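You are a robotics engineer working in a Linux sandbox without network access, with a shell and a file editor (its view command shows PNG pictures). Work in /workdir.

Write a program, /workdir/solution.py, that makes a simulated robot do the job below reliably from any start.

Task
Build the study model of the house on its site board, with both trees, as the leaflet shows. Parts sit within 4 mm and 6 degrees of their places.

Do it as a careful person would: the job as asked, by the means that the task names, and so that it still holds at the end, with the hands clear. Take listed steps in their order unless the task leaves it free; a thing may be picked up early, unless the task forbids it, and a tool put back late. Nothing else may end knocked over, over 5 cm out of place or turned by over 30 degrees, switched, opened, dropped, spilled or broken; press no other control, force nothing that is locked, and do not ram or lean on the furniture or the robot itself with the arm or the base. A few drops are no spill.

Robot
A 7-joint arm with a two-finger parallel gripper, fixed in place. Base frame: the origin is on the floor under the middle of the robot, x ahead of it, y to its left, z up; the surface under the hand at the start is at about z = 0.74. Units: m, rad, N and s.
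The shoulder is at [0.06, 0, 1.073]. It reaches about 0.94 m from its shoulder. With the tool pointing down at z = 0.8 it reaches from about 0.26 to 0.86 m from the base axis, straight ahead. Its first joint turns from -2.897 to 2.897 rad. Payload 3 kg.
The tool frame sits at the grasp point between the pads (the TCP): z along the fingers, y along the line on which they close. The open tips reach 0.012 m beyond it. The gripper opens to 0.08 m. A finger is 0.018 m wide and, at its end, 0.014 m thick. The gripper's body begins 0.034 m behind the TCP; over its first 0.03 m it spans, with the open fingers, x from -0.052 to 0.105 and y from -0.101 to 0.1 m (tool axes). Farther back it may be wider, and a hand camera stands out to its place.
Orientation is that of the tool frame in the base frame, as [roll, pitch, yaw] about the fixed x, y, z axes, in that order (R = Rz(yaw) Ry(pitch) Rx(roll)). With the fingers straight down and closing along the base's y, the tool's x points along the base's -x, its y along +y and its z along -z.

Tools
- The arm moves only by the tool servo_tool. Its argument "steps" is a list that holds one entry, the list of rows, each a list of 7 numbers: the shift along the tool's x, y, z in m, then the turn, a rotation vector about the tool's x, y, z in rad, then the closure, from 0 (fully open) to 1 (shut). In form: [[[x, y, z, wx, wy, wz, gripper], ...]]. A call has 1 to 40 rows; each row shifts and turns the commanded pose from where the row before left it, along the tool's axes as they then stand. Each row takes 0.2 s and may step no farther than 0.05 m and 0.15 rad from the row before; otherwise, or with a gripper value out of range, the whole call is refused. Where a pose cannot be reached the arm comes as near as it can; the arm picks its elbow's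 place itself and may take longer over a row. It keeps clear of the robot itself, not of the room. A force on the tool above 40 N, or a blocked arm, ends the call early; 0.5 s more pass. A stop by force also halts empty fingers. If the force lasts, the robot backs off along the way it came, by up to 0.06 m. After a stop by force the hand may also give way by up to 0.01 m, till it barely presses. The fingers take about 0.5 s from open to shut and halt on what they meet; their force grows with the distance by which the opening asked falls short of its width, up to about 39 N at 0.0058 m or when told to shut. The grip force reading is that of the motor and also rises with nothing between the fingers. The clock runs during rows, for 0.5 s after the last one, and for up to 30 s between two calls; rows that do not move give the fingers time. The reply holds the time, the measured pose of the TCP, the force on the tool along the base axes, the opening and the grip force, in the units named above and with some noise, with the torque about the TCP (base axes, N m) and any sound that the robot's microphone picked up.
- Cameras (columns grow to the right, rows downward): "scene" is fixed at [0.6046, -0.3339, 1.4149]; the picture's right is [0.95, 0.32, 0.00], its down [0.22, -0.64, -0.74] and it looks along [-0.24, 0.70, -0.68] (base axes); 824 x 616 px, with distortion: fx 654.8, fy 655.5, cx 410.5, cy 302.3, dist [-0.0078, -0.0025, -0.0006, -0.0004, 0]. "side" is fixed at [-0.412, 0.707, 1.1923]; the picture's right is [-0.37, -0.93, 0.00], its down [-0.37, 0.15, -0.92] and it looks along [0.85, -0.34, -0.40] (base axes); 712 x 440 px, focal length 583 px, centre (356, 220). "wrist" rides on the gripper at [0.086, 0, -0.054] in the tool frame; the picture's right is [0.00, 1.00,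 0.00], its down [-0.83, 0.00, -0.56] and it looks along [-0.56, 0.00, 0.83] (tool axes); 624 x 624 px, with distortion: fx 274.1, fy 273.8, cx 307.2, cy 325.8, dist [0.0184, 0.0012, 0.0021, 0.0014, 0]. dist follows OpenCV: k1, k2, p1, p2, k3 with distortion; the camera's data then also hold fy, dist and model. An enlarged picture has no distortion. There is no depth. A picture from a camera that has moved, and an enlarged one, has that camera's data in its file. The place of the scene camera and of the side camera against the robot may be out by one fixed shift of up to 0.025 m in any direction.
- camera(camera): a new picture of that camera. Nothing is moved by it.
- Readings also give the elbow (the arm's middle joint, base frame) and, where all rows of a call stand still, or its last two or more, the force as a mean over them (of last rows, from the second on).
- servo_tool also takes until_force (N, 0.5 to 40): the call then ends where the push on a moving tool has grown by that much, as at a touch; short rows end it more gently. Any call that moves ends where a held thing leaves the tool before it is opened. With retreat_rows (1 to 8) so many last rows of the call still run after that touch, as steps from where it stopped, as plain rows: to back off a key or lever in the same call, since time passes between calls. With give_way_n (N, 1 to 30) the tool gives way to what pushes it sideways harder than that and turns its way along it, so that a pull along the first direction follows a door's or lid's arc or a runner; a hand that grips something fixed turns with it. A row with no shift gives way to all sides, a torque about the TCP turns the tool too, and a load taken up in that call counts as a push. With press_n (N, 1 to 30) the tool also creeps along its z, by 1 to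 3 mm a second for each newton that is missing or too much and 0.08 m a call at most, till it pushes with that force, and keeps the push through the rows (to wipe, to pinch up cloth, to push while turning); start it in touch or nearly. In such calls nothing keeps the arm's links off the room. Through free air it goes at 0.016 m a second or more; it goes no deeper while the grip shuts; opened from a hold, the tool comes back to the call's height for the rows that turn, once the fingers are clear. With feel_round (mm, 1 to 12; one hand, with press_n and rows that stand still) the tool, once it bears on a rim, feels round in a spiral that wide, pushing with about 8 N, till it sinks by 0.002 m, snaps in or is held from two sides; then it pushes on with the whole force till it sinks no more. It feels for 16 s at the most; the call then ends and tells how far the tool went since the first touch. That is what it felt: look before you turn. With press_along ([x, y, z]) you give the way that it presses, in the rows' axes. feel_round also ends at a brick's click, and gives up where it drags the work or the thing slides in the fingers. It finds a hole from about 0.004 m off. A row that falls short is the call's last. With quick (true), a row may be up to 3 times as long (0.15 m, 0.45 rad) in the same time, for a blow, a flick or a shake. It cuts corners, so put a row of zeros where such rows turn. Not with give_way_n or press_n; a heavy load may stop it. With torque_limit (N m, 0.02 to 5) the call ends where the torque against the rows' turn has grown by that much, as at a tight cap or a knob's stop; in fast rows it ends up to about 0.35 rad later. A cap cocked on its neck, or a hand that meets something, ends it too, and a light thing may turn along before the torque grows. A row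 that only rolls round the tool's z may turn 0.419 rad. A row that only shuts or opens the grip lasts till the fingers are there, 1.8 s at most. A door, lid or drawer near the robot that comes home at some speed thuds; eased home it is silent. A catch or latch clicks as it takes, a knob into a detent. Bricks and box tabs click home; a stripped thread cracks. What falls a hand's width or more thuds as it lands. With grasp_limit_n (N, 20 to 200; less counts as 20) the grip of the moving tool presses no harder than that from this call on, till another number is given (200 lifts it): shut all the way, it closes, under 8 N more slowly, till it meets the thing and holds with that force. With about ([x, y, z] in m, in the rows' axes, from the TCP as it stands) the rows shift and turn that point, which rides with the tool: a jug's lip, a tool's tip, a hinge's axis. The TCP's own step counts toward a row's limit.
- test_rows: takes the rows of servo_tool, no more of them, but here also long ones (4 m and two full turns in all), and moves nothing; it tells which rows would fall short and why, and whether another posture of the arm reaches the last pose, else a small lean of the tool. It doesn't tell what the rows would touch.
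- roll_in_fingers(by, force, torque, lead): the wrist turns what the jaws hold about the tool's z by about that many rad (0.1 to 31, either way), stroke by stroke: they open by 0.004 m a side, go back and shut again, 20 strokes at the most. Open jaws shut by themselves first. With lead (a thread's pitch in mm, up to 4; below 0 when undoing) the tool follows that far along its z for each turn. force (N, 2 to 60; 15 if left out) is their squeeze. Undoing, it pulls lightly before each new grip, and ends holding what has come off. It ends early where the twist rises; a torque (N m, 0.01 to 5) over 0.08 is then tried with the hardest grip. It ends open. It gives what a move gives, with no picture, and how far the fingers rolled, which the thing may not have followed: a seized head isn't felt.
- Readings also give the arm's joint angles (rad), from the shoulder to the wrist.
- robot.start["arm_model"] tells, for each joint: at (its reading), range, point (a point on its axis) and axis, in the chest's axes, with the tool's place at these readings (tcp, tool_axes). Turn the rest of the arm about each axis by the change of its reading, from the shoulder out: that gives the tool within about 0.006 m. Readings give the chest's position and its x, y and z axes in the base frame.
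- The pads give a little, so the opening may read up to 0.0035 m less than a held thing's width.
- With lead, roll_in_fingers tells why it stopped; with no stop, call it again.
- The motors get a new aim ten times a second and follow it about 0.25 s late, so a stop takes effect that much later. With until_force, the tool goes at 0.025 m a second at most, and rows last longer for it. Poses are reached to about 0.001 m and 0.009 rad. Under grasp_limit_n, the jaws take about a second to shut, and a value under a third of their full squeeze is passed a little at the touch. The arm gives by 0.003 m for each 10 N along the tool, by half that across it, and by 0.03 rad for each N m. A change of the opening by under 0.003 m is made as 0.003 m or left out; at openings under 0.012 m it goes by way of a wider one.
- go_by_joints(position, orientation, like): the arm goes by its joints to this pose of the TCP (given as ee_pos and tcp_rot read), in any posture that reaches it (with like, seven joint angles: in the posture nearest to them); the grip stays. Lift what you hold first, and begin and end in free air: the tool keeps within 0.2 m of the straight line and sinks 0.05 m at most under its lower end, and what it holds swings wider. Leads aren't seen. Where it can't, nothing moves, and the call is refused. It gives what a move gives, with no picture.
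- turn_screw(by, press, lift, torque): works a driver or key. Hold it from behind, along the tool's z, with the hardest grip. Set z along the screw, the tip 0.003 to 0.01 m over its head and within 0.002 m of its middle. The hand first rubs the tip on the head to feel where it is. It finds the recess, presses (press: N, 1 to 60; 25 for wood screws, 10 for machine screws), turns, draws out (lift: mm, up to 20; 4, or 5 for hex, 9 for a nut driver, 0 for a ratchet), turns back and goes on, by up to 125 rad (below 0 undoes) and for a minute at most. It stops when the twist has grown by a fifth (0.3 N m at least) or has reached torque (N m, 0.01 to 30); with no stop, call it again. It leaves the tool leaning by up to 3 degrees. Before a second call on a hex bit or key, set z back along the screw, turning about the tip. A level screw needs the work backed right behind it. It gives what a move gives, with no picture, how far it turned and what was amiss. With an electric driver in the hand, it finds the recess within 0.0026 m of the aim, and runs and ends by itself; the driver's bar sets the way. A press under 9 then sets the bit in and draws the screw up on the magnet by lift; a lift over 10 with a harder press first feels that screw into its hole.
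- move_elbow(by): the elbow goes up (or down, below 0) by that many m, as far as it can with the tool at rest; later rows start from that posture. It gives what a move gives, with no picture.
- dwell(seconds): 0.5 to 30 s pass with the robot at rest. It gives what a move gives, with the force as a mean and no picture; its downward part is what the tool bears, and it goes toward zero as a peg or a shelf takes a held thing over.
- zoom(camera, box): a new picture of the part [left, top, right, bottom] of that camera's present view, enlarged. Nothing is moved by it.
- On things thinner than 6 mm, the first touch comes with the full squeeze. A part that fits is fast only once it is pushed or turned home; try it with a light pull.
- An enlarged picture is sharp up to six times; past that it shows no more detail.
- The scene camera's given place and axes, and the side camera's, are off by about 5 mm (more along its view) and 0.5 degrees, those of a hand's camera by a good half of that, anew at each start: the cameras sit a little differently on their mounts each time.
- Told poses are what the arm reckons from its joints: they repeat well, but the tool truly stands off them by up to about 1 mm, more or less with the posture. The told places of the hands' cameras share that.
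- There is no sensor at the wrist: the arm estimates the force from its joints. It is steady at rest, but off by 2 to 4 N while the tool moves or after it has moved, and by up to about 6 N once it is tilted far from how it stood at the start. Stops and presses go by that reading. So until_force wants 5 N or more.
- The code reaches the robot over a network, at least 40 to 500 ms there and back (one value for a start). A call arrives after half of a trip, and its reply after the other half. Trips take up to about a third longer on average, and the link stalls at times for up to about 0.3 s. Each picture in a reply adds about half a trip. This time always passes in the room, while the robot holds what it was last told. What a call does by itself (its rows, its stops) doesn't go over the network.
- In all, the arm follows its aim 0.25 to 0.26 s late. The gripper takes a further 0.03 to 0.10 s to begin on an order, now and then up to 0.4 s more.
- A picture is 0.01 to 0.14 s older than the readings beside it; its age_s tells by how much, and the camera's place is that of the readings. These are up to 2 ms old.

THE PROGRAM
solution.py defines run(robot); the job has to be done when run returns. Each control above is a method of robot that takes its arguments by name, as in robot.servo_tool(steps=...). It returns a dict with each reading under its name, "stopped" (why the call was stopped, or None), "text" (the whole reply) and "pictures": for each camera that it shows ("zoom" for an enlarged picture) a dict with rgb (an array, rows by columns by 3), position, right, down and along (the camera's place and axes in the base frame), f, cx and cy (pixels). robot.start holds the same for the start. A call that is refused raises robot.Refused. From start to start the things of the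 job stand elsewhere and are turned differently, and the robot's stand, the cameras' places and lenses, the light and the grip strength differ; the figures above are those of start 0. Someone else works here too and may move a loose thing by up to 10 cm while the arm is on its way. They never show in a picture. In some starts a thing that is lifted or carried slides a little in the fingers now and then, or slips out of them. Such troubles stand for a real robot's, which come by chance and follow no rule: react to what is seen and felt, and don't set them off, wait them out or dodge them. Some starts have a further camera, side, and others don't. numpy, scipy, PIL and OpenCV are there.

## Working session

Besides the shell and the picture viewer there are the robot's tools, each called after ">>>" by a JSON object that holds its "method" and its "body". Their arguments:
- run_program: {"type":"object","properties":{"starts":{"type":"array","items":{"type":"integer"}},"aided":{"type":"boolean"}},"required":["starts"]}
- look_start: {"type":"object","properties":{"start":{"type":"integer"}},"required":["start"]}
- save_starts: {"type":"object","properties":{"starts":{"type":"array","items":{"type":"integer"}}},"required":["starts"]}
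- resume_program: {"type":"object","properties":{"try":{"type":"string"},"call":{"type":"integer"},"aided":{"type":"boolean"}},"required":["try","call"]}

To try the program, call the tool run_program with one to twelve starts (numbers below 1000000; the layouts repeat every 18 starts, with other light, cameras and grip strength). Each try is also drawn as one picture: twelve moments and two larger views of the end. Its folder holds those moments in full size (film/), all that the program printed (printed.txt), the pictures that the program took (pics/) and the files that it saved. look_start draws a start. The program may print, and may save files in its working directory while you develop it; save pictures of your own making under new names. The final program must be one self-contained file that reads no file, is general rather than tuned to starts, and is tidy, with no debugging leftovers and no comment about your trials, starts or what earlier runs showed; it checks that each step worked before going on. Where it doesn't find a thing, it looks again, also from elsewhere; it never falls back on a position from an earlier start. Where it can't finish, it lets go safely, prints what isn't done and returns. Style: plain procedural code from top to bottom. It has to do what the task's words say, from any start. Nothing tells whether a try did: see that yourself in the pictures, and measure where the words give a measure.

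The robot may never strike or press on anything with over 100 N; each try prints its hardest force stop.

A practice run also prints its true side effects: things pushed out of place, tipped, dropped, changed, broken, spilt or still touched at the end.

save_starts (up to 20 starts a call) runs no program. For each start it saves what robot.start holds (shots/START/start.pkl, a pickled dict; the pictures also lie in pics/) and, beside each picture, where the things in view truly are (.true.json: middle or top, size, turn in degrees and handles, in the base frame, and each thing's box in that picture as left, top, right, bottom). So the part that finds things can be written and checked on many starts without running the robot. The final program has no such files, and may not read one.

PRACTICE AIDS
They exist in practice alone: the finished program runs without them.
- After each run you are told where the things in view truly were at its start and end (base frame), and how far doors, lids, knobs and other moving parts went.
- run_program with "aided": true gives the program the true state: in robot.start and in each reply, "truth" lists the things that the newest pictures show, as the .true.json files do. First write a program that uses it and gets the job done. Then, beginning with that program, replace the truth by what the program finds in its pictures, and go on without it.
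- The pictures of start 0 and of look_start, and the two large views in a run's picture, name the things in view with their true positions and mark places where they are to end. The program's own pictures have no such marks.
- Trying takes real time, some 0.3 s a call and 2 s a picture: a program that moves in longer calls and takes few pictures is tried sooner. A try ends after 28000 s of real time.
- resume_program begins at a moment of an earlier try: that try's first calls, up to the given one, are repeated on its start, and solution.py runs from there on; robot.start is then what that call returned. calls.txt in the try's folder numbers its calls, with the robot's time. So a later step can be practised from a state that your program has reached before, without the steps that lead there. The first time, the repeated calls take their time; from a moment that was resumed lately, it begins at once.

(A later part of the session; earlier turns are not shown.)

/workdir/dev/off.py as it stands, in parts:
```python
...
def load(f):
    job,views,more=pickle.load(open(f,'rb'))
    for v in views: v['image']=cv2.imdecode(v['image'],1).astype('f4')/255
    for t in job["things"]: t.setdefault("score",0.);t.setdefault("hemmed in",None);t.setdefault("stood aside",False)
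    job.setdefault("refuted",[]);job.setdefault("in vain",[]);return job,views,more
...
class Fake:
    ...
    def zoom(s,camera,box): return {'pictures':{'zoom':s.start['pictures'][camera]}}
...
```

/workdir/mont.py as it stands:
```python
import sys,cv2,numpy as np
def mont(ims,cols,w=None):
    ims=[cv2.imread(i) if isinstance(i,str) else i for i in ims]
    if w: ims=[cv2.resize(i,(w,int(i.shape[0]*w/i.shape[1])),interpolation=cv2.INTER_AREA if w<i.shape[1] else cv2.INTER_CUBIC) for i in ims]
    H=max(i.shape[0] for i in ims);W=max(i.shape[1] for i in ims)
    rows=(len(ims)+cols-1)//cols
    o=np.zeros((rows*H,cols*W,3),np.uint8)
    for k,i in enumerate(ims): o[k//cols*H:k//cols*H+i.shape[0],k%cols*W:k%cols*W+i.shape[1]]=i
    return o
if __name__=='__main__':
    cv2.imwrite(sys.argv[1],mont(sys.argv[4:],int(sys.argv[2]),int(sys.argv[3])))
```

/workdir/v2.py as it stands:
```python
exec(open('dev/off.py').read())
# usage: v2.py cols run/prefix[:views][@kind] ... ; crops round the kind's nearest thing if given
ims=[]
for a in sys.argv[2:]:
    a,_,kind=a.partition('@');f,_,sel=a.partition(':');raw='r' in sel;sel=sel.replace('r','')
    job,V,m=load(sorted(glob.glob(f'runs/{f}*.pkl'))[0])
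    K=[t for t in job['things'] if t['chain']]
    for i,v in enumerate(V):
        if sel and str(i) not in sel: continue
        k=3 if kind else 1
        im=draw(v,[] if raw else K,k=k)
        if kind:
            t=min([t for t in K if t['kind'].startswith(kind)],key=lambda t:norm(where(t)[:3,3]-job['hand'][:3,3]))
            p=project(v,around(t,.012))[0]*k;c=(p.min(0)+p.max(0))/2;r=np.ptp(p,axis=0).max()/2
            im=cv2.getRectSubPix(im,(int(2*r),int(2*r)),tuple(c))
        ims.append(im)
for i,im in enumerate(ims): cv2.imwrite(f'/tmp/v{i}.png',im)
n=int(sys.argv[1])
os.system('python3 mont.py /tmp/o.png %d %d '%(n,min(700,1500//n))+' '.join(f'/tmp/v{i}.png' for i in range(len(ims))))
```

```bash
cd /workdir; for s in 84 88 89 90 92 94 95 96; do ./an 043_start$s 110 | sed 's/ 4.0:.*//'; done; ls runs/043_start88/film runs/043_start88/pics | head -30; ./lg 043_start1 | head -130 | cut -c1-170 | grep -v " fit "
```

```text
== 043_start84
[0 blue] #19 ASIDE tree
[7 staircase] #118 REVIEW leaflet 0.43 0.21
[12 beam] #178 BLOCKED 15.22 left 3.12
[12 beam] #185 BLOCKED 14.73 left 3.03
[12 beam] #192 BLOCKED 14.94 left 4.24
[12 beam] #199 BLOCKED 14.53 left 4.63
[12 beam] #206 BLOCKED 15.06 left 3.66
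[12 beam] #213 BLOCKED 15.18 left 4.08
[12 beam] #220 BLOCKED 15.1 left 4.3
[12 beam] #227 BLOCKED 14.56 left 4.26
[12 beam] #234 BLOCKED 15.34 left 3.14
[12 beam] #241 BLOCKED 15.87 left 3.97
[12 beam] #241 SETBACK the beam does not go in
== 043_start88
[1 red] #37 BLOCKED 15.6 left 9.5
[1 red] #44 BLOCKED 15.5 left 9.3
[8 long] #136 SETBACK the long slab is not where it was seen
[12 beam] #193 BLOCKED 16.05 left 3.45
[13 beam] #211 BLOCKED 14.46 left 3.96
[13 beam] #218 BLOCKED 15.11 left 4.21
[13 beam] #225 BLOCKED 15.0 left 4.2
[13 beam] #232 BLOCKED 14.49 left 3.09
[13 beam] #239 BLOCKED 14.94 left 4.24
[13 beam] #246 BLOCKED 14.52 left 4.72
== 043_start89
[4 column] #76 BLOCKED 14.98 left 14.78
[8 long] #132 STOP stopped in row 3: the held thing left the tool; the commanded pose is now the measured one 
[8 long] #132 SETBACK the long slab slipped out of the fingers
[13 beam] #196 SETBACK the arm fell short
[13 beam] #201 SETBACK the beam slipped out of the fingers
[13 beam] #207 ASIDE beam
[13 beam] #212 ASIDE beam
[13 beam] #224 BLOCKED 15.27 left 4.37
[13 beam] #228 SLID? 0.87 0.99
[13 beam] #235 BLOCKED 15.8 left 4.0
[16 tree] #281 BLOCKED 14.18 left 10.48
== 043_start90
[2 window] #45 SLID? 0.7 0.99
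[4 column] #76 STOP stopped in row 13: the held thing left the tool; the commanded pose is now the measured on
[4 column] #76 SETBACK the column slipped out of the fingers
[4 column] #82 ASIDE column
[6 column] #118 ASIDE column
[9 terrace] #166 SLID? 0.61 0.96
[15 tree] #256 STOP stopped in row 8: the held thing left the tool; the commanded pose is now the measured one
[15 tree] #256 SETBACK the tree slipped out of the fingers
[16 tree] #288 ASIDE tree
== 043_start92
[3 column] #62 BLOCKED 15.5 left 9.4
[7 staircase] #121 ASIDE staircase
[12 beam] #188 BLOCKED 14.17 left 4.87
== 043_start94
[0 blue] #22 STOP stopped in row 10: the held thing left the tool; the commanded pose is now the measured one 
[0 blue] #22 SETBACK the blue wall slipped out of the fingers
[2 window] #50 ASIDE window wall
[2 window] #54 SLID? 0.82 0.97
[4 column] #90 STOP stopped in row 9: the held thing left the tool; the commanded pose is now the measured one
[4 column] #90 SETBACK the column slipped out of the fingers
[4 column] #106 BLOCKED 15.06 left 9.46
== 043_start95
[1 red] #33 STOP stopped in row 3: the held thing left the tool; the commanded pose is now the measured one [0
[1 red] #33 SETBACK the red wall slipped out of the fingers
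[7 staircase] #121 SLID? 0.6 0.76
[9 terrace] #147 SLID? 0.63 0.98
[13 beam] #196 SLID? 0.82 0.93
[16 tree] #235 STOP stopped in row 7: the held thing left the tool; the commanded pose is now the measured one
[16 tree] #235 SETBACK the tree slipped out of the fingers
== 043_start96
[2 window] #48 BLOCKED 15.42 left 9.62
[2 window] #55 BLOCKED 14.99 left 8.99
[5 column] #110 BLOCKED 15.41 left 9.51
[12 beam] #197 BLOCKED 15.1 left 4.8
[12 beam] #204 BLOCKED 14.18 left 3.88
[12 beam] #214 BLOCKED 15.3 left 4.1
[13 beam] #235 BLOCKED 15.77 left 5.17
runs/043_start88/film:
00_0s.png
01_67s.png
02_104s.png
03_145s.png
04_203s.png
05_282s.png
06_433s.png
07_593s.png
08_775s.png
09_906s.png
10_1057s.png
11_1207s.png

runs/043_start88/pics:
000_scene.json
000_scene.png
000_side.json
000_side.png
000_wrist.json
000_wrist.png
001_zoom.json
001_zoom.png
002_zoom.json
002_zoom.png
005_zoom.json
005_zoom.png
009_zoom.json
009_zoom.png
010_zoom.json
#11 mount [0.79 1.43 1.31 0.75 2.72 0.57] table 740.01 [0.91 0.78]
#12 scene [-6.28 -12.94 -16.5 -2.47 7.29 -2.11] [0.85 0.8 0.41 0.35 0.38 0.52 1. ]
#13 side [2.19 -12.92 3.26 -1.6 4.51 1.69] [0.85 0.34 0.5 0.29 0.36 0.34 0.39 0.99]
#18 scene [-6.34 -15.06 -16.32 -4.5 7.1 -3.42] [0.85 0.98]
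#19 side [2.78 -14.91 3.67 -3.39 4. 1.37] [0.85 0.98]
#19 === step 0 blue wall 1
#19 hold blue wall 1 1 0.16 at [4. 0. 62.] w 12.0 pick [0.76 -0.54 0. -0. ] put [0.76 -0.54 0. -0. ]
#19 hold blue wall 1 1 0.16 at [4. 0. 62.] w 12.0 pick [0.76 -0.54 0. -0. ] put [0.76 -0.54 0. -0. ]
#19 hold red wall 1 1 0.14 at [4. 0. 62.] w 12.0 pick [0.76 -0.46 0. -0. ] put [0.76 -0.46 0. -0. ]
#19 hold red wall 1 1 0.14 at [4. 0. 62.] w 12.0 pick [0.76 -0.46 0. -0. ] put [0.76 -0.46 0. -0. ]
#19 hold column 1 1 0.5 at [0. 0. 61.74] w 12.0 pick [0.64 -0.25 0. 0. ] put [0.64 -0.25 0. 0. ]
#19 hold column 1 1 0.5 at [0. 0. 61.74] w 12.0 pick [0.64 -0.25 0. 0. ] put [0.64 -0.25 0. 0. ]
#19 hold column 1 1 0.5 at [0. 0. 61.74] w 12.0 pick [0.58 -0.24 0. -0. ] put [0.58 -0.24 0. -0. ]
#19 hold column 1 1 0.5 at [0. 0. 61.74] w 12.0 pick [0.58 -0.24 0. -0. ] put [0.58 -0.24 0. -0. ]
#19 hold column 1 1 0.5 at [0. 0. 61.74] w 12.0 pick [0.63 -0.18 0. -0. ] put [0.63 -0.18 0. -0. ]
#19 hold column 1 1 0.5 at [0. 0. 61.74] w 12.0 pick [0.63 -0.18 0. -0. ] put [0.63 -0.18 0. -0. ]
#19 hold column 1 1 0.5 at [0. 0. 61.74] w 12.0 pick [0.57 -0.17 0. -0. ] put [0.57 -0.17 0. -0. ]
#19 hold column 1 1 0.5 at [0. 0. 61.74] w 12.0 pick [0.57 -0.17 0. -0. ] put [0.57 -0.17 0. -0. ]
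#19 hold staircase 1 1 0.97 at [24.77 0. 74.2 ] w 26.0 pick [0.63 -0.35 -0. -0. ] put [0.63 -0.35 -0. -0. ]
#19 hold staircase 1 1 0.97 at [24.77 0. 74.2 ] w 26.0 pick [0.63 -0.35 -0. -0. ] put [0.63 -0.35 -0. -0. ]
#19 hold long slab 1 1 1.23 at [0.42 0. 14. ] w 56.0 pick [0.52 1.16 0. -0. ] put [0.52 1.16 0. -0. ]
#19 hold long slab 1 1 1.23 at [0.42 0. 14. ] w 56.0 pick [0.52 1.16 0. -0. ] put [0.52 1.16 0. -0. ]
#19 hold terrace slab 1 1 1.31 at [0. 0.42 14. ] w 56.0 pick [0.62 -2.67 -0. 0. ] put [0.62 -2.67 -0. 0. ]
#19 hold terrace slab 1 1 1.31 at [0. 0.42 14. ] w 56.0 pick [0.62 -2.67 -0. 0. ] put [0.62 -2.67 -0. 0. ]
#19 hold notched wall 1 1 0.03 at [-0. 0. 50.01] w 12.0 pick [0.69 -0.52 0. -0. ] put [0.69 -0.52 0. -0. ]
#19 hold notched wall 1 1 0.03 at [-0. 0. 50.01] w 12.0 pick [0.69 -0.52 0. -0. ] put [0.69 -0.52 0. -0. ]
#19 hold notched wall 1 1 0.03 at [-0. 0. 50.01] w 12.0 pick [0.73 -0.4 0. -0. ] put [0.73 -0.4 0. -0. ]
#19 hold notched wall 1 1 0.03 at [-0. 0. 50.01] w 12.0 pick [0.73 -0.4 0. -0. ] put [0.73 -0.4 0. -0. ]
#19 hold beam 1 1 0.0 at [-0. 0. 14.] w 10.0 pick [0.39 -1.22 0. 0. ] put [0.39 -1.22 0. 0. ]
#19 hold beam 5 1 0.31 at [11.92 0. 14. ] w 10.0 pick [0.39 -1.2 0. 0. ] put [0.39 -1.2 0. 0. ]
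#19 hold beam 1 1 0.0 at [-0. 0. 14.] w 10.0 pick [0.4 -0.12 -0. 0. ] put [0.4 -0.12 -0. 0. ]
#19 hold beam 1 1 0.0 at [-0. 0. 14.] w 10.0 pick [0.4 -0.12 -0. 0. ] put [0.4 -0.12 -0. 0. ]
#19 hold roof 1 1 1.29 at [-0.13 0. 18.3 ] w 56.0 pick [0.43 -2.18 -0. -0. ] put [0.43 -2.18 -0. -0. ]
#19 hold roof 1 1 1.29 at [-0.13 0. 18.3 ] w 56.0 pick [0.43 -2.18 -0. -0. ] put [0.43 -2.18 -0. -0. ]
#19 hold tree 7 1 1.02 at [-0.51 -0.51 63.45] w 36.0 pick [0.79 -0.35 -0. -0.13] put [0.79 -0.35 -0. -0.13]
#19 hold tree 7 1 1.02 at [-0.51 -0.51 63.45] w 36.0 pick [0.79 -0.35 -0. -0.13] put [0.79 -0.35 -0. -0.13]
#19 hold tree 1 1 0.0 at [-0. 0. 63.5] w 36.0 pick [0.72 0.2 -0. 0. ] put [0.72 0.2 -0. 0. ]
#19 hold tree 1 1 0.0 at [-0. 0. 63.5] w 36.0 pick [0.72 0.2 -0. 0. ] put [0.72 0.2 -0. 0. ]
#19 hold blue wall 1 1 0.08 at [-0. 0. 62.] w 12.0 pick [0.76 -0.54 0. -0. ] put [0.56 -1.21 -0. -0. ]
#22 follow blue wall 0.96 [3.59 -0.8 0.2 -3. -0.34 47.53]
#22 closed 11.2 21.3 [0.1, -0.5, 0.5] [0.11 -0.43 0.1 -0.59 -0.29 4.1 ]
#22 hold blue wall 1 1 0.15 at [0.11 0. 61.9 ] w 12.0 pick [0.76 -0.58 -0. 0. ] put [0.56 -1.21 -0. -0. ]
#23 grip [0.85 0.84 0.71] [0.23 0.12 0.01 -3.89 0.37 4.95] best [0. -0.28 9.81] 
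#24 grip [0.88 0.9 0.73] [-0.05 -0.01 0.01 -2.49 -0.06 0.07] best [-1.16 0.13 21.38] 
#26 gauge [-0.17 0.34 15.91 -2.17 2.6 8.65] board [0.3 -0.1 0.87] [0.88 0.3 0.52 0.97 0.97 0.93]
#26 settle 5 [0.07 -0.04 0.12]
#26 BLOCKED 15.79 left 11.39 4.0:0.1,0.1,3.3 F0 6.3:-0.3,0.1,4.4 F3
#29 grip [0.53 0.53 0.4 ..] [0.06 0.02 0.15 2.72 0.68 -3.43] best [3.22 2.02 2.28] 
#29 hold blue wall 1 1 0.23 at [-3.11 -0.08 63.93] w 12.0 pick [0.52 -2.06 0.01 0. ] put [0.56 -1.21 0.02 -0. ]
#30 grip [0.64 0.61 0.88] [3.32 -0.07 2.05 -23.75 2.58 7.58] best [5. 3.07 118.36] 
#30 SLID? 0.64 0.88
#33 grip [0.57 0.57 0.37..] [2.99 -0.02 1.95 -23.47 2.15 10.38] best [3.05 3.63 2.73] 
#33 hold blue wall 1 1 0.19 at [-2.93 -0.01 65.54] w 12.0 pick [0.52 -2.06 0.03 -0. ] put [0.56 -1.22 0.02 -0. ]
#34 grip [0.86 0.91 0.56] [2.83 -0.17 3.55 -20.89 3.05 6.22] best [3.05 2.79 5.5 ] 
#35 grip [0.92 0.94 0.93] [3.39 0.17 3.74 -16.54 2.84 17.25] best [3.75 3.9 -5.1 ] 
#37 gauge [0.79 1.57 15.53 8.48 -2.1 -2.76] board [-0.01 -0.01 0. ] [0.9 0.36 0.27 0.97 0.97 0.95]
#37 settle 3 [-0.03 0.11 -0.1 ]
#37 BLOCKED 16.07 left 8.37 4.0:-0.3,0.1,4.1 F-1 6.3:-0.2,0.2,6.7 F0 8.7:-0.5,0.2,7.6 F3 11.0:-1.0,-0.2,7.7 F7
#40 grip [0.51 0.51 0.39..] [3.13 0.1 3.59 -25.62 3.3 16.45] best [3.04 1.1 4.19] 
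#40 hold blue wall 1 1 0.28 at [-2.93 -0.14 63. ] w 12.0 pick [0.52 -2.06 0.02 -0. ] put [0.56 -1.21 0.03 -0. ]
#41 grip [0.94 0.94 0.89] [3.09 -0.13 1.13 -32.77 3.72 5.53] best [3.44 1.09 -12.17] 
#42 grip [0.83 0.78 0.71] [3.25 0.08 1.12 -31.43 4.3 15.01] best [2.9 1.69 13. ] 
#44 gauge [0.29 1.1 15.92 6.73 -1.82 -7.84] board [-0.03 0.19 -0.07] [0.78 0.48 0.42 0.96 0.97 0.93]
#44 settle 3 [-0.13 0.09 -0.12]
#44 BLOCKED 15.44 left 10.84 4.0:-0.2,0.2,3.8 F1 6.2:-0.5,0.2,4.6 F3
#47 grip [0.62 0.62 0.38..] [3.24 -0.08 1.12 -31.66 4.26 7.17] best [3.74 0.91 1.28] 
#47 hold blue wall 1 1 0.28 at [-3.62 -0.13 62.81] w 12.0 pick [0.52 -2.06 0.03 -0. ] put [0.56 -1.21 0.03 -0. ]
#48 grip [0.94 0.84 0.91] [4.04 -0.09 0.97 -33. 1.13 3.07] best [3.29 2.74 30.73] 
#49 grip [0.94 0.86 0.92] [3.59 -0.05 0.91 -30.57 0.56 6.73] best [4.79 3.2 19.94] 
#51 gauge [0.1 1.47 16.44 12.16 -5.06 -0.48] board [-0.06 0. 0.02] [0.92 0.44 0.47 0.98 0.97 0.94]
#52 grip [0.92 0.89 0.88] [3.88 -0.06 0.97 -31.32 1.25 5.73] best [4.16 1.34 -0.65] 
#54 gauge [0.17 1.2 15.29 5.88 0.73 -0.73] board [-0.07 -0.06 -0.02] [0.95 0.53 0.44 0.95 0.97 0.94]
#54 settle 9 [0.08 -0.14 0.06]
#54 BLOCKED 15.15 left 10.85 4.0:-0.3,0.2,3.9 F-1 6.2:-0.7,-0.8,4.3 F4
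#57 grip [0.58 0.62 0.35..] [3.46 -0.1 0.9 -32.73 2.1 7.1 ] best [2.81 1.16 9.98] 
#57 hold blue wall 1 1 0.3 at [-2.69 -0.17 63.08] w 12.0 pick [0.52 -2.06 0.03 -0. ] put [0.56 -1.21 0.03 -0.01]
#58 grip [0.92 0.88 0.93] [2.81 -0.12 1.12 -30.83 10.42 5.34] best [3.18 2.24 8.05] 
#59 grip [0.94 0.85 0.91] [2.75 -0.09 1.16 -29.56 9.53 10.01] best [5.48 2.53 12.27] 
#61 gauge [1.04 1.86 16.74 8.99 -3.52 -6.07] board [-0.02 0.11 0.01] [0.94 0.51 0.44 0.98 0.97 0.94]
#62 grip [0.9 0.89 0.94] [2.55 -0.09 1.14 -30.94 9.5 9.64] best [6.25 2.62 56.14] 
#64 gauge [-0.5 0.92 15.04 0.14 1.26 -0.76] board [0.1 -0.3 -0.01] [0.91 0.53 0.38 0.97 0.97 0.93]
#64 settle 3 [-0.06 0.13 -0.07]
#64 BLOCKED 15.22 left 10.02 4.0:0.1,-0.5,4.5 F-0 6.2:0.0,-1.0,4.9 F4 8.4:-1.0,-1.5,5.2 F8
#67 grip [0.62 0.58 0.41..] [3.01 -0.12 1.13 -30.89 9.63 9.93] best [3.42 1.82 -1.93] 
#67 hold blue wall 1 1 0.25 at [-3.31 -0.26 63.7 ] w 12.0 pick [0.52 -2.06 0.02 -0.01] put [0.56 -1.22 0.03 0. ]
#68 grip [0.9 0.93 0.96] [3.83 -0.18 1.85 -27.25 -1.44 18.57] best [4.59 2.44 42.2 ] 
#69 grip [0.93 0.92 0.95] [3.24 0. 1.78 -23.89 -2.18 23.66] best [5.66 2.85 49.6 ] 
#71 gauge [0.34 1.45 16. 7.67 -3.93 -7.15] board [-0.01 0.2 0.02] [0.94 0.53 0.32 0.97 0.97 0.93]
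#71 settle 8 [-0.01 0.04 -0.12]
#71 BLOCKED 16.27 left 9.57 4.0:-0.1,-0.1,3.8 F-0 6.4:0.0,-0.2,6.5 F-2 8.8:-0.4,-0.1,6.7 F3
#74 grip [0.61 0.62 0.4 ..] [3.43 -0.15 1.81 -28.79 -2.19 17.21] best [3.64 1.76 -7.51] 
#74 hold blue wall 1 1 0.24 at [-3.55 -0.21 63.63] w 12.0 pick [0.52 -2.06 0.03 0. ] put [0.56 -1.21 0.03 0.01]
#75 grip [0.84 0.85 0.93] [3.96 -0.15 1.84 -28.61 -7.49 12.74] best [5.81 3.03 55.24] 
#76 grip [0.92 0.9 0.94] [3.67 0.09 1.75 -22.31 -7.84 18.96] best [4.19 2.9 29.43] 
#78 gauge [-0.45 1.55 16.57 9.14 1.74 -4.88] board [-0.02 -0.04 0.06] [0.91 0.44 0.44 0.97 0.97 0.93]
#79 grip [0.9 0.91 0.91] [3.75 0.05 1.84 -23.6 -7.95 18.92] best [5.29 3.25 29.38] 
#81 gauge [-0.66 1.07 15.14 1.61 1.12 2.16] board [0.11 0.04 -0.04] [0.91 0.46 0.4 0.97 0.96 0.92]
#81 settle 5 [-0.09 -0.02 -0.04]
#81 BLOCKED 15.07 left 9.47 4.0:-0.1,0.2,4.2 F-0 6.2:-0.3,0.7,5.2 F2 8.4:-0.7,0.8,5.6 F6
#84 grip [0.57 0.55 0.39..] [3.6 -0.11 1.75 -27.97 -9.37 17.98] best [4.52 -0.11 -61.8 ] 
#84 hold blue wall 1 1 0.34 at [-4.39 -0.29 61.51] w 12.0 pick [0.52 -2.06 0.02 0.01] put [0.56 -1.22 0.03 0.06]
#85 grip [0.57 0.59 0.72] [4.35 -0.26 -0.11 -31.56 -61.62 15.01] best [8.19 1.02 -12.64] 
#86 grip [0.9 0.94 0.97] [4.72 -0.23 -0.06 -31.42 -62.05 19.63] best [8.99 1.17 -47.56] 
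#88 gauge [0.68 1.45 16.08 6.64 -0.04 7.51] board [-0.16 -0.04 0.02] [0.9 0.45 0.37 0.97 0.96 0.93]
```

```bash
cd /workdir; cat > ends.py <<'E'
import sys,glob,json,os
fs=[]
for d in sorted(glob.glob(f'runs/{sys.argv[1]}*'),key=lambda d:int(d.split('start')[1])):
    P=sorted(glob.glob(d+'/pics/*zoom.png'),key=lambda p:int(os.path.basename(p).split('_')[0]))
    sc=json.load(open(d+'/pics/000_scene.json'))['position']
    f=[p for p in P[-3:] if json.load(open(p[:-3]+'json'))['position']==sc]
    print(d,os.path.basename(P[-1]),len(f),end='; ');fs+=f[-1:] or P[-1:]
os.system('python3 mont.py /tmp/o.png 4 480 '+' '.join(fs))
E
python3 ends.py 043; echo; ./lg 043_start89 | grep -E "^#(19[0-9]|20[0-9]|21[0-2]|7[3-9]) " | cut -c1-200
```

```text
runs/043_start1 2156_zoom.png 1; runs/043_start84 1267_zoom.png 1; runs/043_start86 993_zoom.png 1; runs/043_start88 1194_zoom.png 1; runs/043_start89 1224_zoom.png 1; runs/043_start90 1178_zoom.png 1; runs/043_start91 993_zoom.png 1; runs/043_start92 1005_zoom.png 1; runs/043_start93 991_zoom.png 1; runs/043_start94 1066_zoom.png 1; runs/043_start95 1100_zoom.png 1; runs/043_start96 1119_zoom.png 1; 
#73 grip [0.96 0.96 0.91] [1.1 0. -0.74 4.07 6.09 -7.24] best [1.35 -0.79 2.39] 
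#74 grip [0.95 0.95 0.91] [1.07 0.03 -0.73 4.18 6.21 -9.05] best [0.19 -0.23 16.23] 
#76 gauge [0.37 0.43 15.02 -0.27 0.14 -3.41] board [-0. 0.1 0.42] [0.94 0.91 0.97 0.99 0.99 0.97]
#76 settle 10 [0.14 -0.03 -0.02]
#76 BLOCKED 14.98 left 14.78 4.0:-0.7,0.0,0.2 F5
#79 grip [0.71 0.77 0.43..] [0.96 -0.03 -0.72 -1.6 4.03 -2.48] best [0.86 3.6 -7.51] 
#79 hold column 1 3 0.18 at [-0.11 1.21 65.79] w 12.0 pick [0.64 -0.15 -0. -0.01] put [0.55 -1.9 0. 0. ]
#191 confirm 12 0.99 rival 0.99 0.53 [-0.51 1.26 -1.66]
#193 confirm 12 0.98 rival 0.98 0.86 [-0.61 1.33 -2.05]
#193 === step 13 beam 1
#193 short: 11 row 8, 9, 10, 11 (row 8: joint 2, 4 at its end (1 is at the shoulder); short by 0.008 m and 0.07 rad; another posture of the arm reaches the last pose)
#193 short: 8 row 5, 6, 7, 8 (row 5: joint 2, 4 at its end (1 is at the shoulder); short by 0.008 m and 0.0 rad; another posture of the arm reaches the last pose)
#193 hold beam 376 752 2.56 at [-0.91 0. 15.25] w 10.0 pick [0.25 -1.96 -0. -0.13] put [0.53 -1.73 -0. -0.13]
#196 follow beam 0.99 [-0.29 0.41 0.03 -0.05 1.48 0.86]
#196 closed 9.7 22.1 [-0.6, -0.3, 0.2] [0.17 0.43 -0.43 2.19 -1.58 4.95]
#196 SETBACK the arm fell short
#196 === step 13 beam 2
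#196 hold beam 1 28 0.72 at [-1.14 -0. 15.66] w 10.0 pick [0.25 -1.96 -0. -0.13] put [0.71 -1.76 0. -0.13]
#197 grip [0.94 0.93 0.93] [0.16 -0.05 -0.02 0.17 -0.14 0.1 ] best [-0.77 2.02 -22.04] 
#197 lower 3.72 left -0.38 3.7:-0.1,-0.3,3.6 F-0 4.7:-0.1,-0.4,4.1 F0 5.7:-0.2,-0.4,4.1 F2
#198 follow beam 0.98 [-0.06 -0. -0.35 0.01 0.7 2.05]
#198 HOME [-1.72 -1.35 1.16 2.42 1.12 1.67 -1.46] [0.67 -0.51 -0.82 2.51 -0.43 1.04 -0.26]
#198 hold beam 172 344 1.55 at [-0. 0. 14.] w 10.0 pick [0.71 -1.76 -0. 0. ] put [0.53 1.41 0. 0. ]
#201 follow beam 0.99 [0.34 -0.4 0.74 -0.04 0.16 0.93]
#201 closed 9.7 21.4 [-0.2, 0.7, -1.3] [-0.07 0.05 0.01 3.56 -2.86 -0.42]
#201 SETBACK the beam slipped out of the fingers
#201 === step 13 beam 3
#207 fit beam [0.75, 0.69, 0.68] [0.95 0.71 0.71] [655.29 401.87 745.37] up [-0. -1. -0.]
#207 hold beam 1 1 100.61 at [-0. -9. 8.] w 16.0 pick [0.73 1.44 0. 0. ] put [0.73 1.44 0. 0. ]
#207 hold beam 1 1 100.61 at [-0. -9. 8.] w 16.0 pick [0.73 1.44 0. 0. ] put [0.73 1.44 0. 0. ]
#207 NO HOLD beam (2, 964) 0 0
#207 hold beam 1 1 16.7 at [-12.71 -11.31 8. ] w 16.0 pick [0.72 -1.69 -0. 0.52] put [0.5 -0.66 0. -1.05]
#207 ASIDE beam
#210 follow beam 0.99 [-0.24 -0.04 0.08 0.26 -0.93 0.05]
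#210 closed 15.2 21.7 [-1.5, 0.1, 0.5] [0.25 0.45 0.39 -5.01 -1.42 -1.68]
#210 hold beam 1 9 12.74 at [-12.29 -11.1 8. ] w 16.0 pick [0.72 -1.69 -0.01 0.52] put [0.51 -0.66 0. -1.05]
#211 grip [0.99 0.99 0.99] [0.07 -0.05 0.11 1.11 0.75 -3.35] best [-0.06 0.08 4.62] 
#211 lower 4.16 left -0.24 4.0:0.1,-0.1,4.2 F-3 5.1:0.0,-0.2,4.4 F-0 6.2:-0.2,-0.2,4.4 F3
#212 follow beam 0.98 [-0.43 0.09 0.46 3.59 -2.41 1.43]
#212 === step 13 beam 4
#212 hold beam 220 294 8.08 at [-6.24 0. 19.11] w 10.0 pick [0.52 0.91 -0. 1.04] put [0.53 -1.74 -0. -0.52]
#212 hold beam 1 1 6.59 at [-2.76 0. 20.32] w 10.0 pick [0.52 -2.23 0. -0.91] put [0.61 -2.38 -0. 0.65]
#212 ASIDE beam
```

View /tmp/o.png

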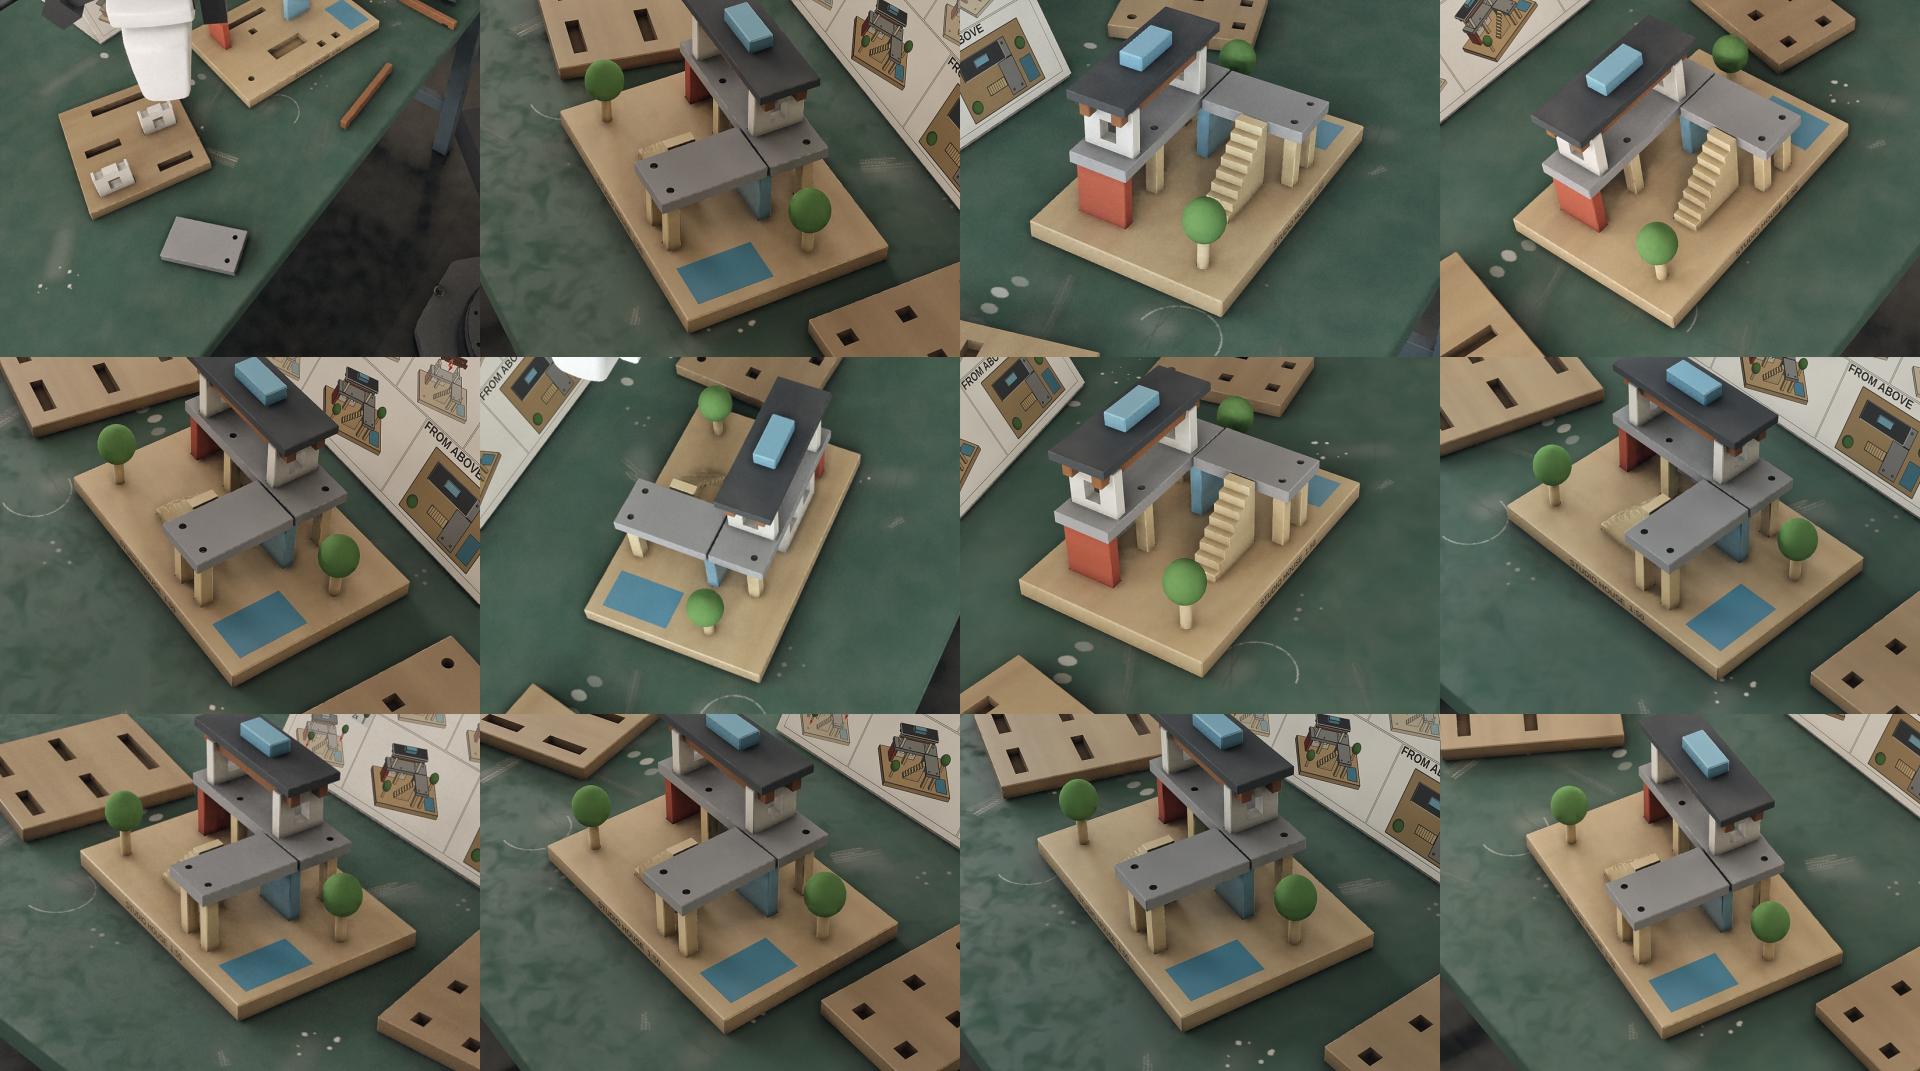

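```bash
cd /workdir; python3 v2.py 3 043_start1/026_gauge@blue 043_start1/026_gauge:r@blue; ./an 043_start1 110 | sed 's/ 4.0:.*//' | head -70 | tr '\n' ';'
```

```text
== 043_start1;[0 blue] #26 BLOCKED 15.79 left 11.39;[0 blue] #30 SLID? 0.64 0.88;[0 blue] #37 BLOCKED 16.07 left 8.37;[0 blue] #44 BLOCKED 15.44 left 10.84;[0 blue] #54 BLOCKED 15.15 left 10.85;[0 blue] #64 BLOCKED 15.22 left 10.02;[0 blue] #71 BLOCKED 16.27 left 9.57;[0 blue] #81 BLOCKED 15.07 left 9.47;[0 blue] #91 BLOCKED 14.98 left 13.58;[0 blue] #104 BLOCKED 15.53 left 10.43;[0 blue] #114 BLOCKED 15.49 left 9.99;[0 blue] #114 SETBACK the blue wall does not go in;[0 blue] #119 SETBACK the blue wall did not stay put;[1 red] #153 SLID? 0.87 0.98;[2 window] #205 SETBACK a window wall was not found;[2 window] #263 SETBACK a window wall was not found;[2 window] #331 SETBACK a window wall was not found;[2 window] #399 SETBACK a window wall was not found;[2 window] #462 SETBACK a window wall was not found;[2 window] #525 SETBACK a window wall was not found;[2 window] #593 SETBACK a window wall was not found;[2 window] #661 SETBACK a window wall was not found;[2 window] #729 SETBACK a window wall was not found;[2 window] #797 SETBACK a window wall was not found;
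```

View /tmp/o.png

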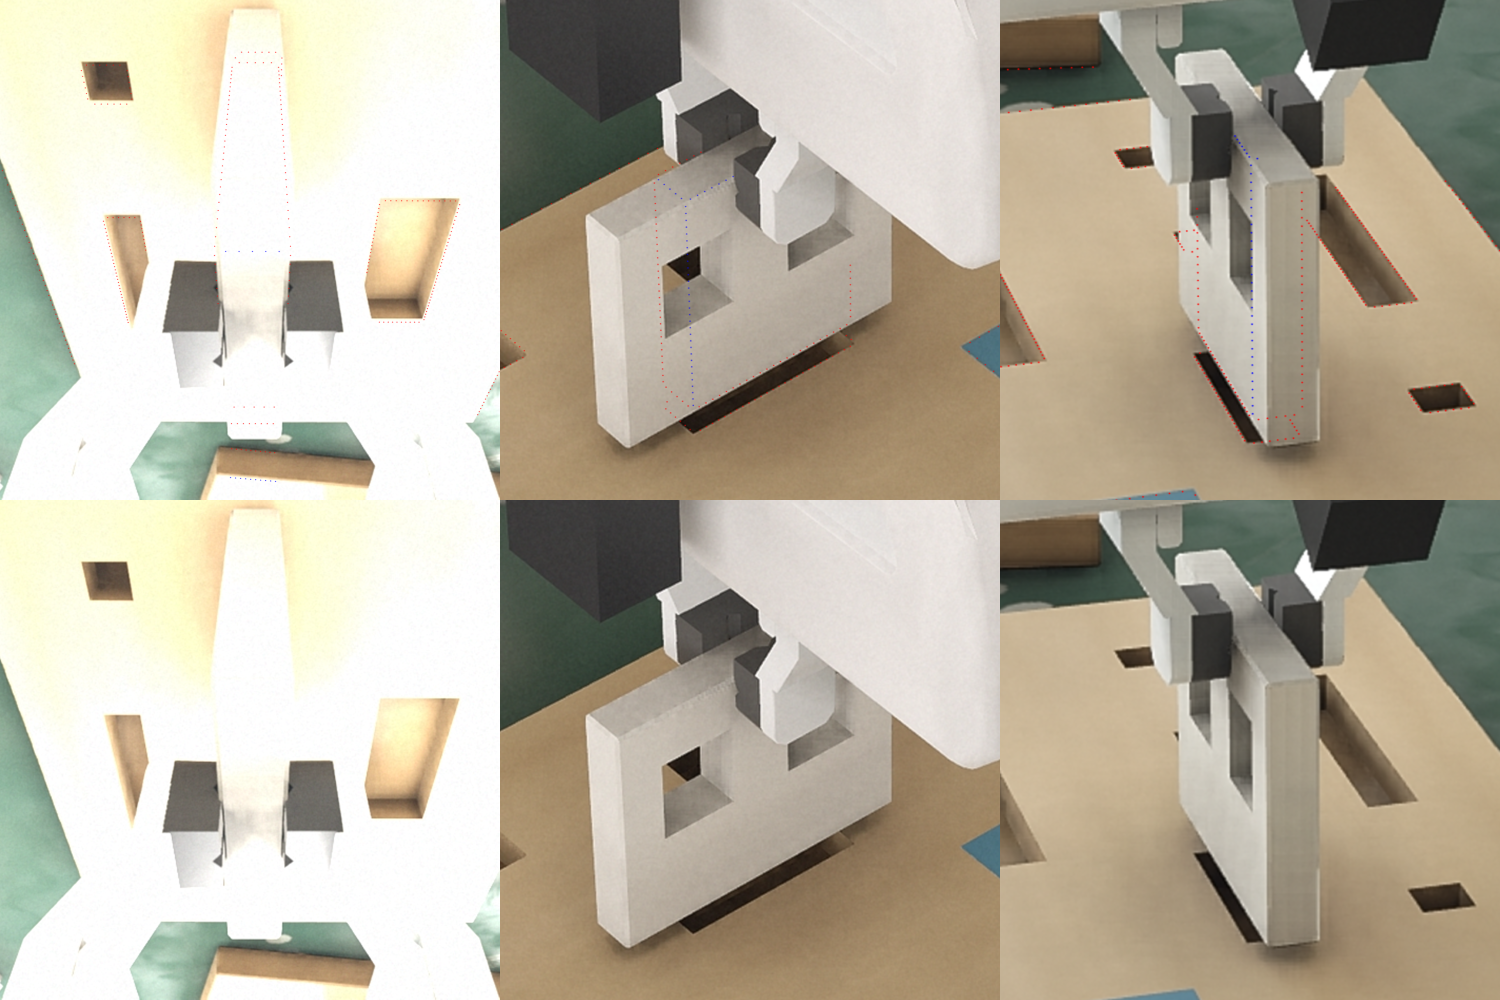

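>>> {"method": "save_starts", "body": {"starts": [200,201,202,203,204,205,206,207,208,209,210,211,212,213,214,215,216,217,218,219]}}

```text
shots/200: start.pkl, pics/000_scene.true.json, pics/000_wrist.true.json, pics/000_side.true.json
shots/201: start.pkl, pics/000_scene.true.json, pics/000_wrist.true.json, pics/000_side.true.json
shots/202: start.pkl, pics/000_scene.true.json, pics/000_wrist.true.json, pics/000_side.true.json
shots/203: start.pkl, pics/000_scene.true.json, pics/000_wrist.true.json, pics/000_side.true.json
shots/204: start.pkl, pics/000_scene.true.json, pics/000_wrist.true.json, pics/000_side.true.json
shots/205: start.pkl, pics/000_scene.true.json, pics/000_wrist.true.json, pics/000_side.true.json
shots/206: start.pkl, pics/000_scene.true.json, pics/000_wrist.true.json, pics/000_side.true.json
shots/207: start.pkl, pics/000_scene.true.json, pics/000_wrist.true.json, pics/000_side.true.json
shots/208: start.pkl, pics/000_scene.true.json, pics/000_wrist.true.json, pics/000_side.true.json
shots/209: start.pkl, pics/000_scene.true.json, pics/000_wrist.true.json, pics/000_side.true.json
shots/210: start.pkl, pics/000_scene.true.json, pics/000_wrist.true.json, pics/000_side.true.json
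shots/211: start.pkl, pics/000_scene.true.json, pics/000_wrist.true.json, pics/000_side.true.json
shots/212: start.pkl, pics/000_scene.true.json, pics/000_wrist.true.json, pics/000_side.true.json
shots/213: start.pkl, pics/000_scene.true.json, pics/000_wrist.true.json, pics/000_side.true.json
shots/214: start.pkl, pics/000_scene.true.json, pics/000_wrist.true.json, pics/000_side.true.json
shots/215: start.pkl, pics/000_scene.true.json, pics/000_wrist.true.json, pics/000_side.true.json
shots/216: start.pkl, pics/000_scene.true.json, pics/000_wrist.true.json, pics/000_side.true.json
shots/217: start.pkl, pics/000_scene.true.json, pics/000_wrist.true.json, pics/000_side.true.json
shots/218: start.pkl, pics/000_scene.true.json, pics/000_wrist.true.json, pics/000_side.true.json
shots/219: start.pkl, pics/000_scene.true.json, pics/000_wrist.true.json, pics/000_side.true.json
```

>>> {"method": "save_starts", "body": {"starts": [220,221,222,223,224,225,226,227,228,229,230,231,232,233,234,235,236,237,238,239]}}

```text
shots/220: start.pkl, pics/000_scene.true.json, pics/000_wrist.true.json, pics/000_side.true.json
shots/221: start.pkl, pics/000_scene.true.json, pics/000_wrist.true.json, pics/000_side.true.json
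shots/222: start.pkl, pics/000_scene.true.json, pics/000_wrist.true.json, pics/000_side.true.json
shots/223: start.pkl, pics/000_scene.true.json, pics/000_wrist.true.json, pics/000_side.true.json
shots/224: start.pkl, pics/000_scene.true.json, pics/000_wrist.true.json, pics/000_side.true.json
shots/225: start.pkl, pics/000_scene.true.json, pics/000_wrist.true.json, pics/000_side.true.json
shots/226: start.pkl, pics/000_scene.true.json, pics/000_wrist.true.json, pics/000_side.true.json
shots/227: start.pkl, pics/000_scene.true.json, pics/000_wrist.true.json, pics/000_side.true.json
shots/228: start.pkl, pics/000_scene.true.json, pics/000_wrist.true.json, pics/000_side.true.json
shots/229: start.pkl, pics/000_scene.true.json, pics/000_wrist.true.json, pics/000_side.true.json
shots/230: start.pkl, pics/000_scene.true.json, pics/000_wrist.true.json, pics/000_side.true.json
shots/231: start.pkl, pics/000_scene.true.json, pics/000_wrist.true.json, pics/000_side.true.json
shots/232: start.pkl, pics/000_scene.true.json, pics/000_wrist.true.json, pics/000_side.true.json
shots/233: start.pkl, pics/000_scene.true.json, pics/000_wrist.true.json, pics/000_side.true.json
shots/234: start.pkl, pics/000_scene.true.json, pics/000_wrist.true.json, pics/000_side.true.json
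shots/235: start.pkl, pics/000_scene.true.json, pics/000_wrist.true.json, pics/000_side.true.json
shots/236: start.pkl, pics/000_scene.true.json, pics/000_wrist.true.json, pics/000_side.true.json
shots/237: start.pkl, pics/000_scene.true.json, pics/000_wrist.true.json, pics/000_side.true.json
shots/238: start.pkl, pics/000_scene.true.json, pics/000_wrist.true.json, pics/000_side.true.json
shots/239: start.pkl, pics/000_scene.true.json, pics/000_wrist.true.json, pics/000_side.true.json
```

>>> {"method": "save_starts", "body": {"starts": [240,241,242,243,244,245,246,247,248,249,250,251,252,253,254,255,256,257,258,259]}}

```text
shots/240: start.pkl, pics/000_scene.true.json, pics/000_wrist.true.json, pics/000_side.true.json
shots/241: start.pkl, pics/000_scene.true.json, pics/000_wrist.true.json, pics/000_side.true.json
shots/242: start.pkl, pics/000_scene.true.json, pics/000_wrist.true.json, pics/000_side.true.json
shots/243: start.pkl, pics/000_scene.true.json, pics/000_wrist.true.json, pics/000_side.true.json
shots/244: start.pkl, pics/000_scene.true.json, pics/000_wrist.true.json, pics/000_side.true.json
shots/245: start.pkl, pics/000_scene.true.json, pics/000_wrist.true.json, pics/000_side.true.json
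shots/246: start.pkl, pics/000_scene.true.json, pics/000_wrist.true.json, pics/000_side.true.json
shots/247: start.pkl, pics/000_scene.true.json, pics/000_wrist.true.json, pics/000_side.true.json
shots/248: start.pkl, pics/000_scene.true.json, pics/000_wrist.true.json, pics/000_side.true.json
shots/249: start.pkl, pics/000_scene.true.json, pics/000_wrist.true.json, pics/000_side.true.json
shots/250: start.pkl, pics/000_scene.true.json, pics/000_wrist.true.json, pics/000_side.true.json
shots/251: start.pkl, pics/000_scene.true.json, pics/000_wrist.true.json, pics/000_side.true.json
shots/252: start.pkl, pics/000_scene.true.json, pics/000_wrist.true.json, pics/000_side.true.json
shots/253: start.pkl, pics/000_scene.true.json, pics/000_wrist.true.json, pics/000_side.true.json
shots/254: start.pkl, pics/000_scene.true.json, pics/000_wrist.true.json, pics/000_side.true.json
shots/255: start.pkl, pics/000_scene.true.json, pics/000_wrist.true.json, pics/000_side.true.json
shots/256: start.pkl, pics/000_scene.true.json, pics/000_wrist.true.json, pics/000_side.true.json
shots/257: start.pkl, pics/000_scene.true.json, pics/000_wrist.true.json, pics/000_side.true.json
shots/258: start.pkl, pics/000_scene.true.json, pics/000_wrist.true.json, pics/000_side.true.json
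shots/259: start.pkl, pics/000_scene.true.json, pics/000_wrist.true.json, pics/000_side.true.json
```

>>> {"method": "save_starts", "body": {"starts": [260,261,262,263,264,265,266,267,268,269,270,271,272,273,274,275,276,277,278,279]}}

```text
shots/260: start.pkl, pics/000_scene.true.json, pics/000_wrist.true.json, pics/000_side.true.json
shots/261: start.pkl, pics/000_scene.true.json, pics/000_wrist.true.json, pics/000_side.true.json
shots/262: start.pkl, pics/000_scene.true.json, pics/000_wrist.true.json, pics/000_side.true.json
shots/263: start.pkl, pics/000_scene.true.json, pics/000_wrist.true.json, pics/000_side.true.json
shots/264: start.pkl, pics/000_scene.true.json, pics/000_wrist.true.json, pics/000_side.true.json
shots/265: start.pkl, pics/000_scene.true.json, pics/000_wrist.true.json, pics/000_side.true.json
shots/266: start.pkl, pics/000_scene.true.json, pics/000_wrist.true.json, pics/000_side.true.json
shots/267: start.pkl, pics/000_scene.true.json, pics/000_wrist.true.json, pics/000_side.true.json
shots/268: start.pkl, pics/000_scene.true.json, pics/000_wrist.true.json, pics/000_side.true.json
shots/269: start.pkl, pics/000_scene.true.json, pics/000_wrist.true.json, pics/000_side.true.json
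shots/270: start.pkl, pics/000_scene.true.json, pics/000_wrist.true.json, pics/000_side.true.json
shots/271: start.pkl, pics/000_scene.true.json, pics/000_wrist.true.json, pics/000_side.true.json
shots/272: start.pkl, pics/000_scene.true.json, pics/000_wrist.true.json, pics/000_side.true.json
shots/273: start.pkl, pics/000_scene.true.json, pics/000_wrist.true.json, pics/000_side.true.json
shots/274: start.pkl, pics/000_scene.true.json, pics/000_wrist.true.json, pics/000_side.true.json
shots/275: start.pkl, pics/000_scene.true.json, pics/000_wrist.true.json, pics/000_side.true.json
shots/276: start.pkl, pics/000_scene.true.json, pics/000_wrist.true.json, pics/000_side.true.json
shots/277: start.pkl, pics/000_scene.true.json, pics/000_wrist.true.json, pics/000_side.true.json
shots/278: start.pkl, pics/000_scene.true.json, pics/000_wrist.true.json, pics/000_side.true.json
shots/279: start.pkl, pics/000_scene.true.json, pics/000_wrist.true.json, pics/000_side.true.json
```

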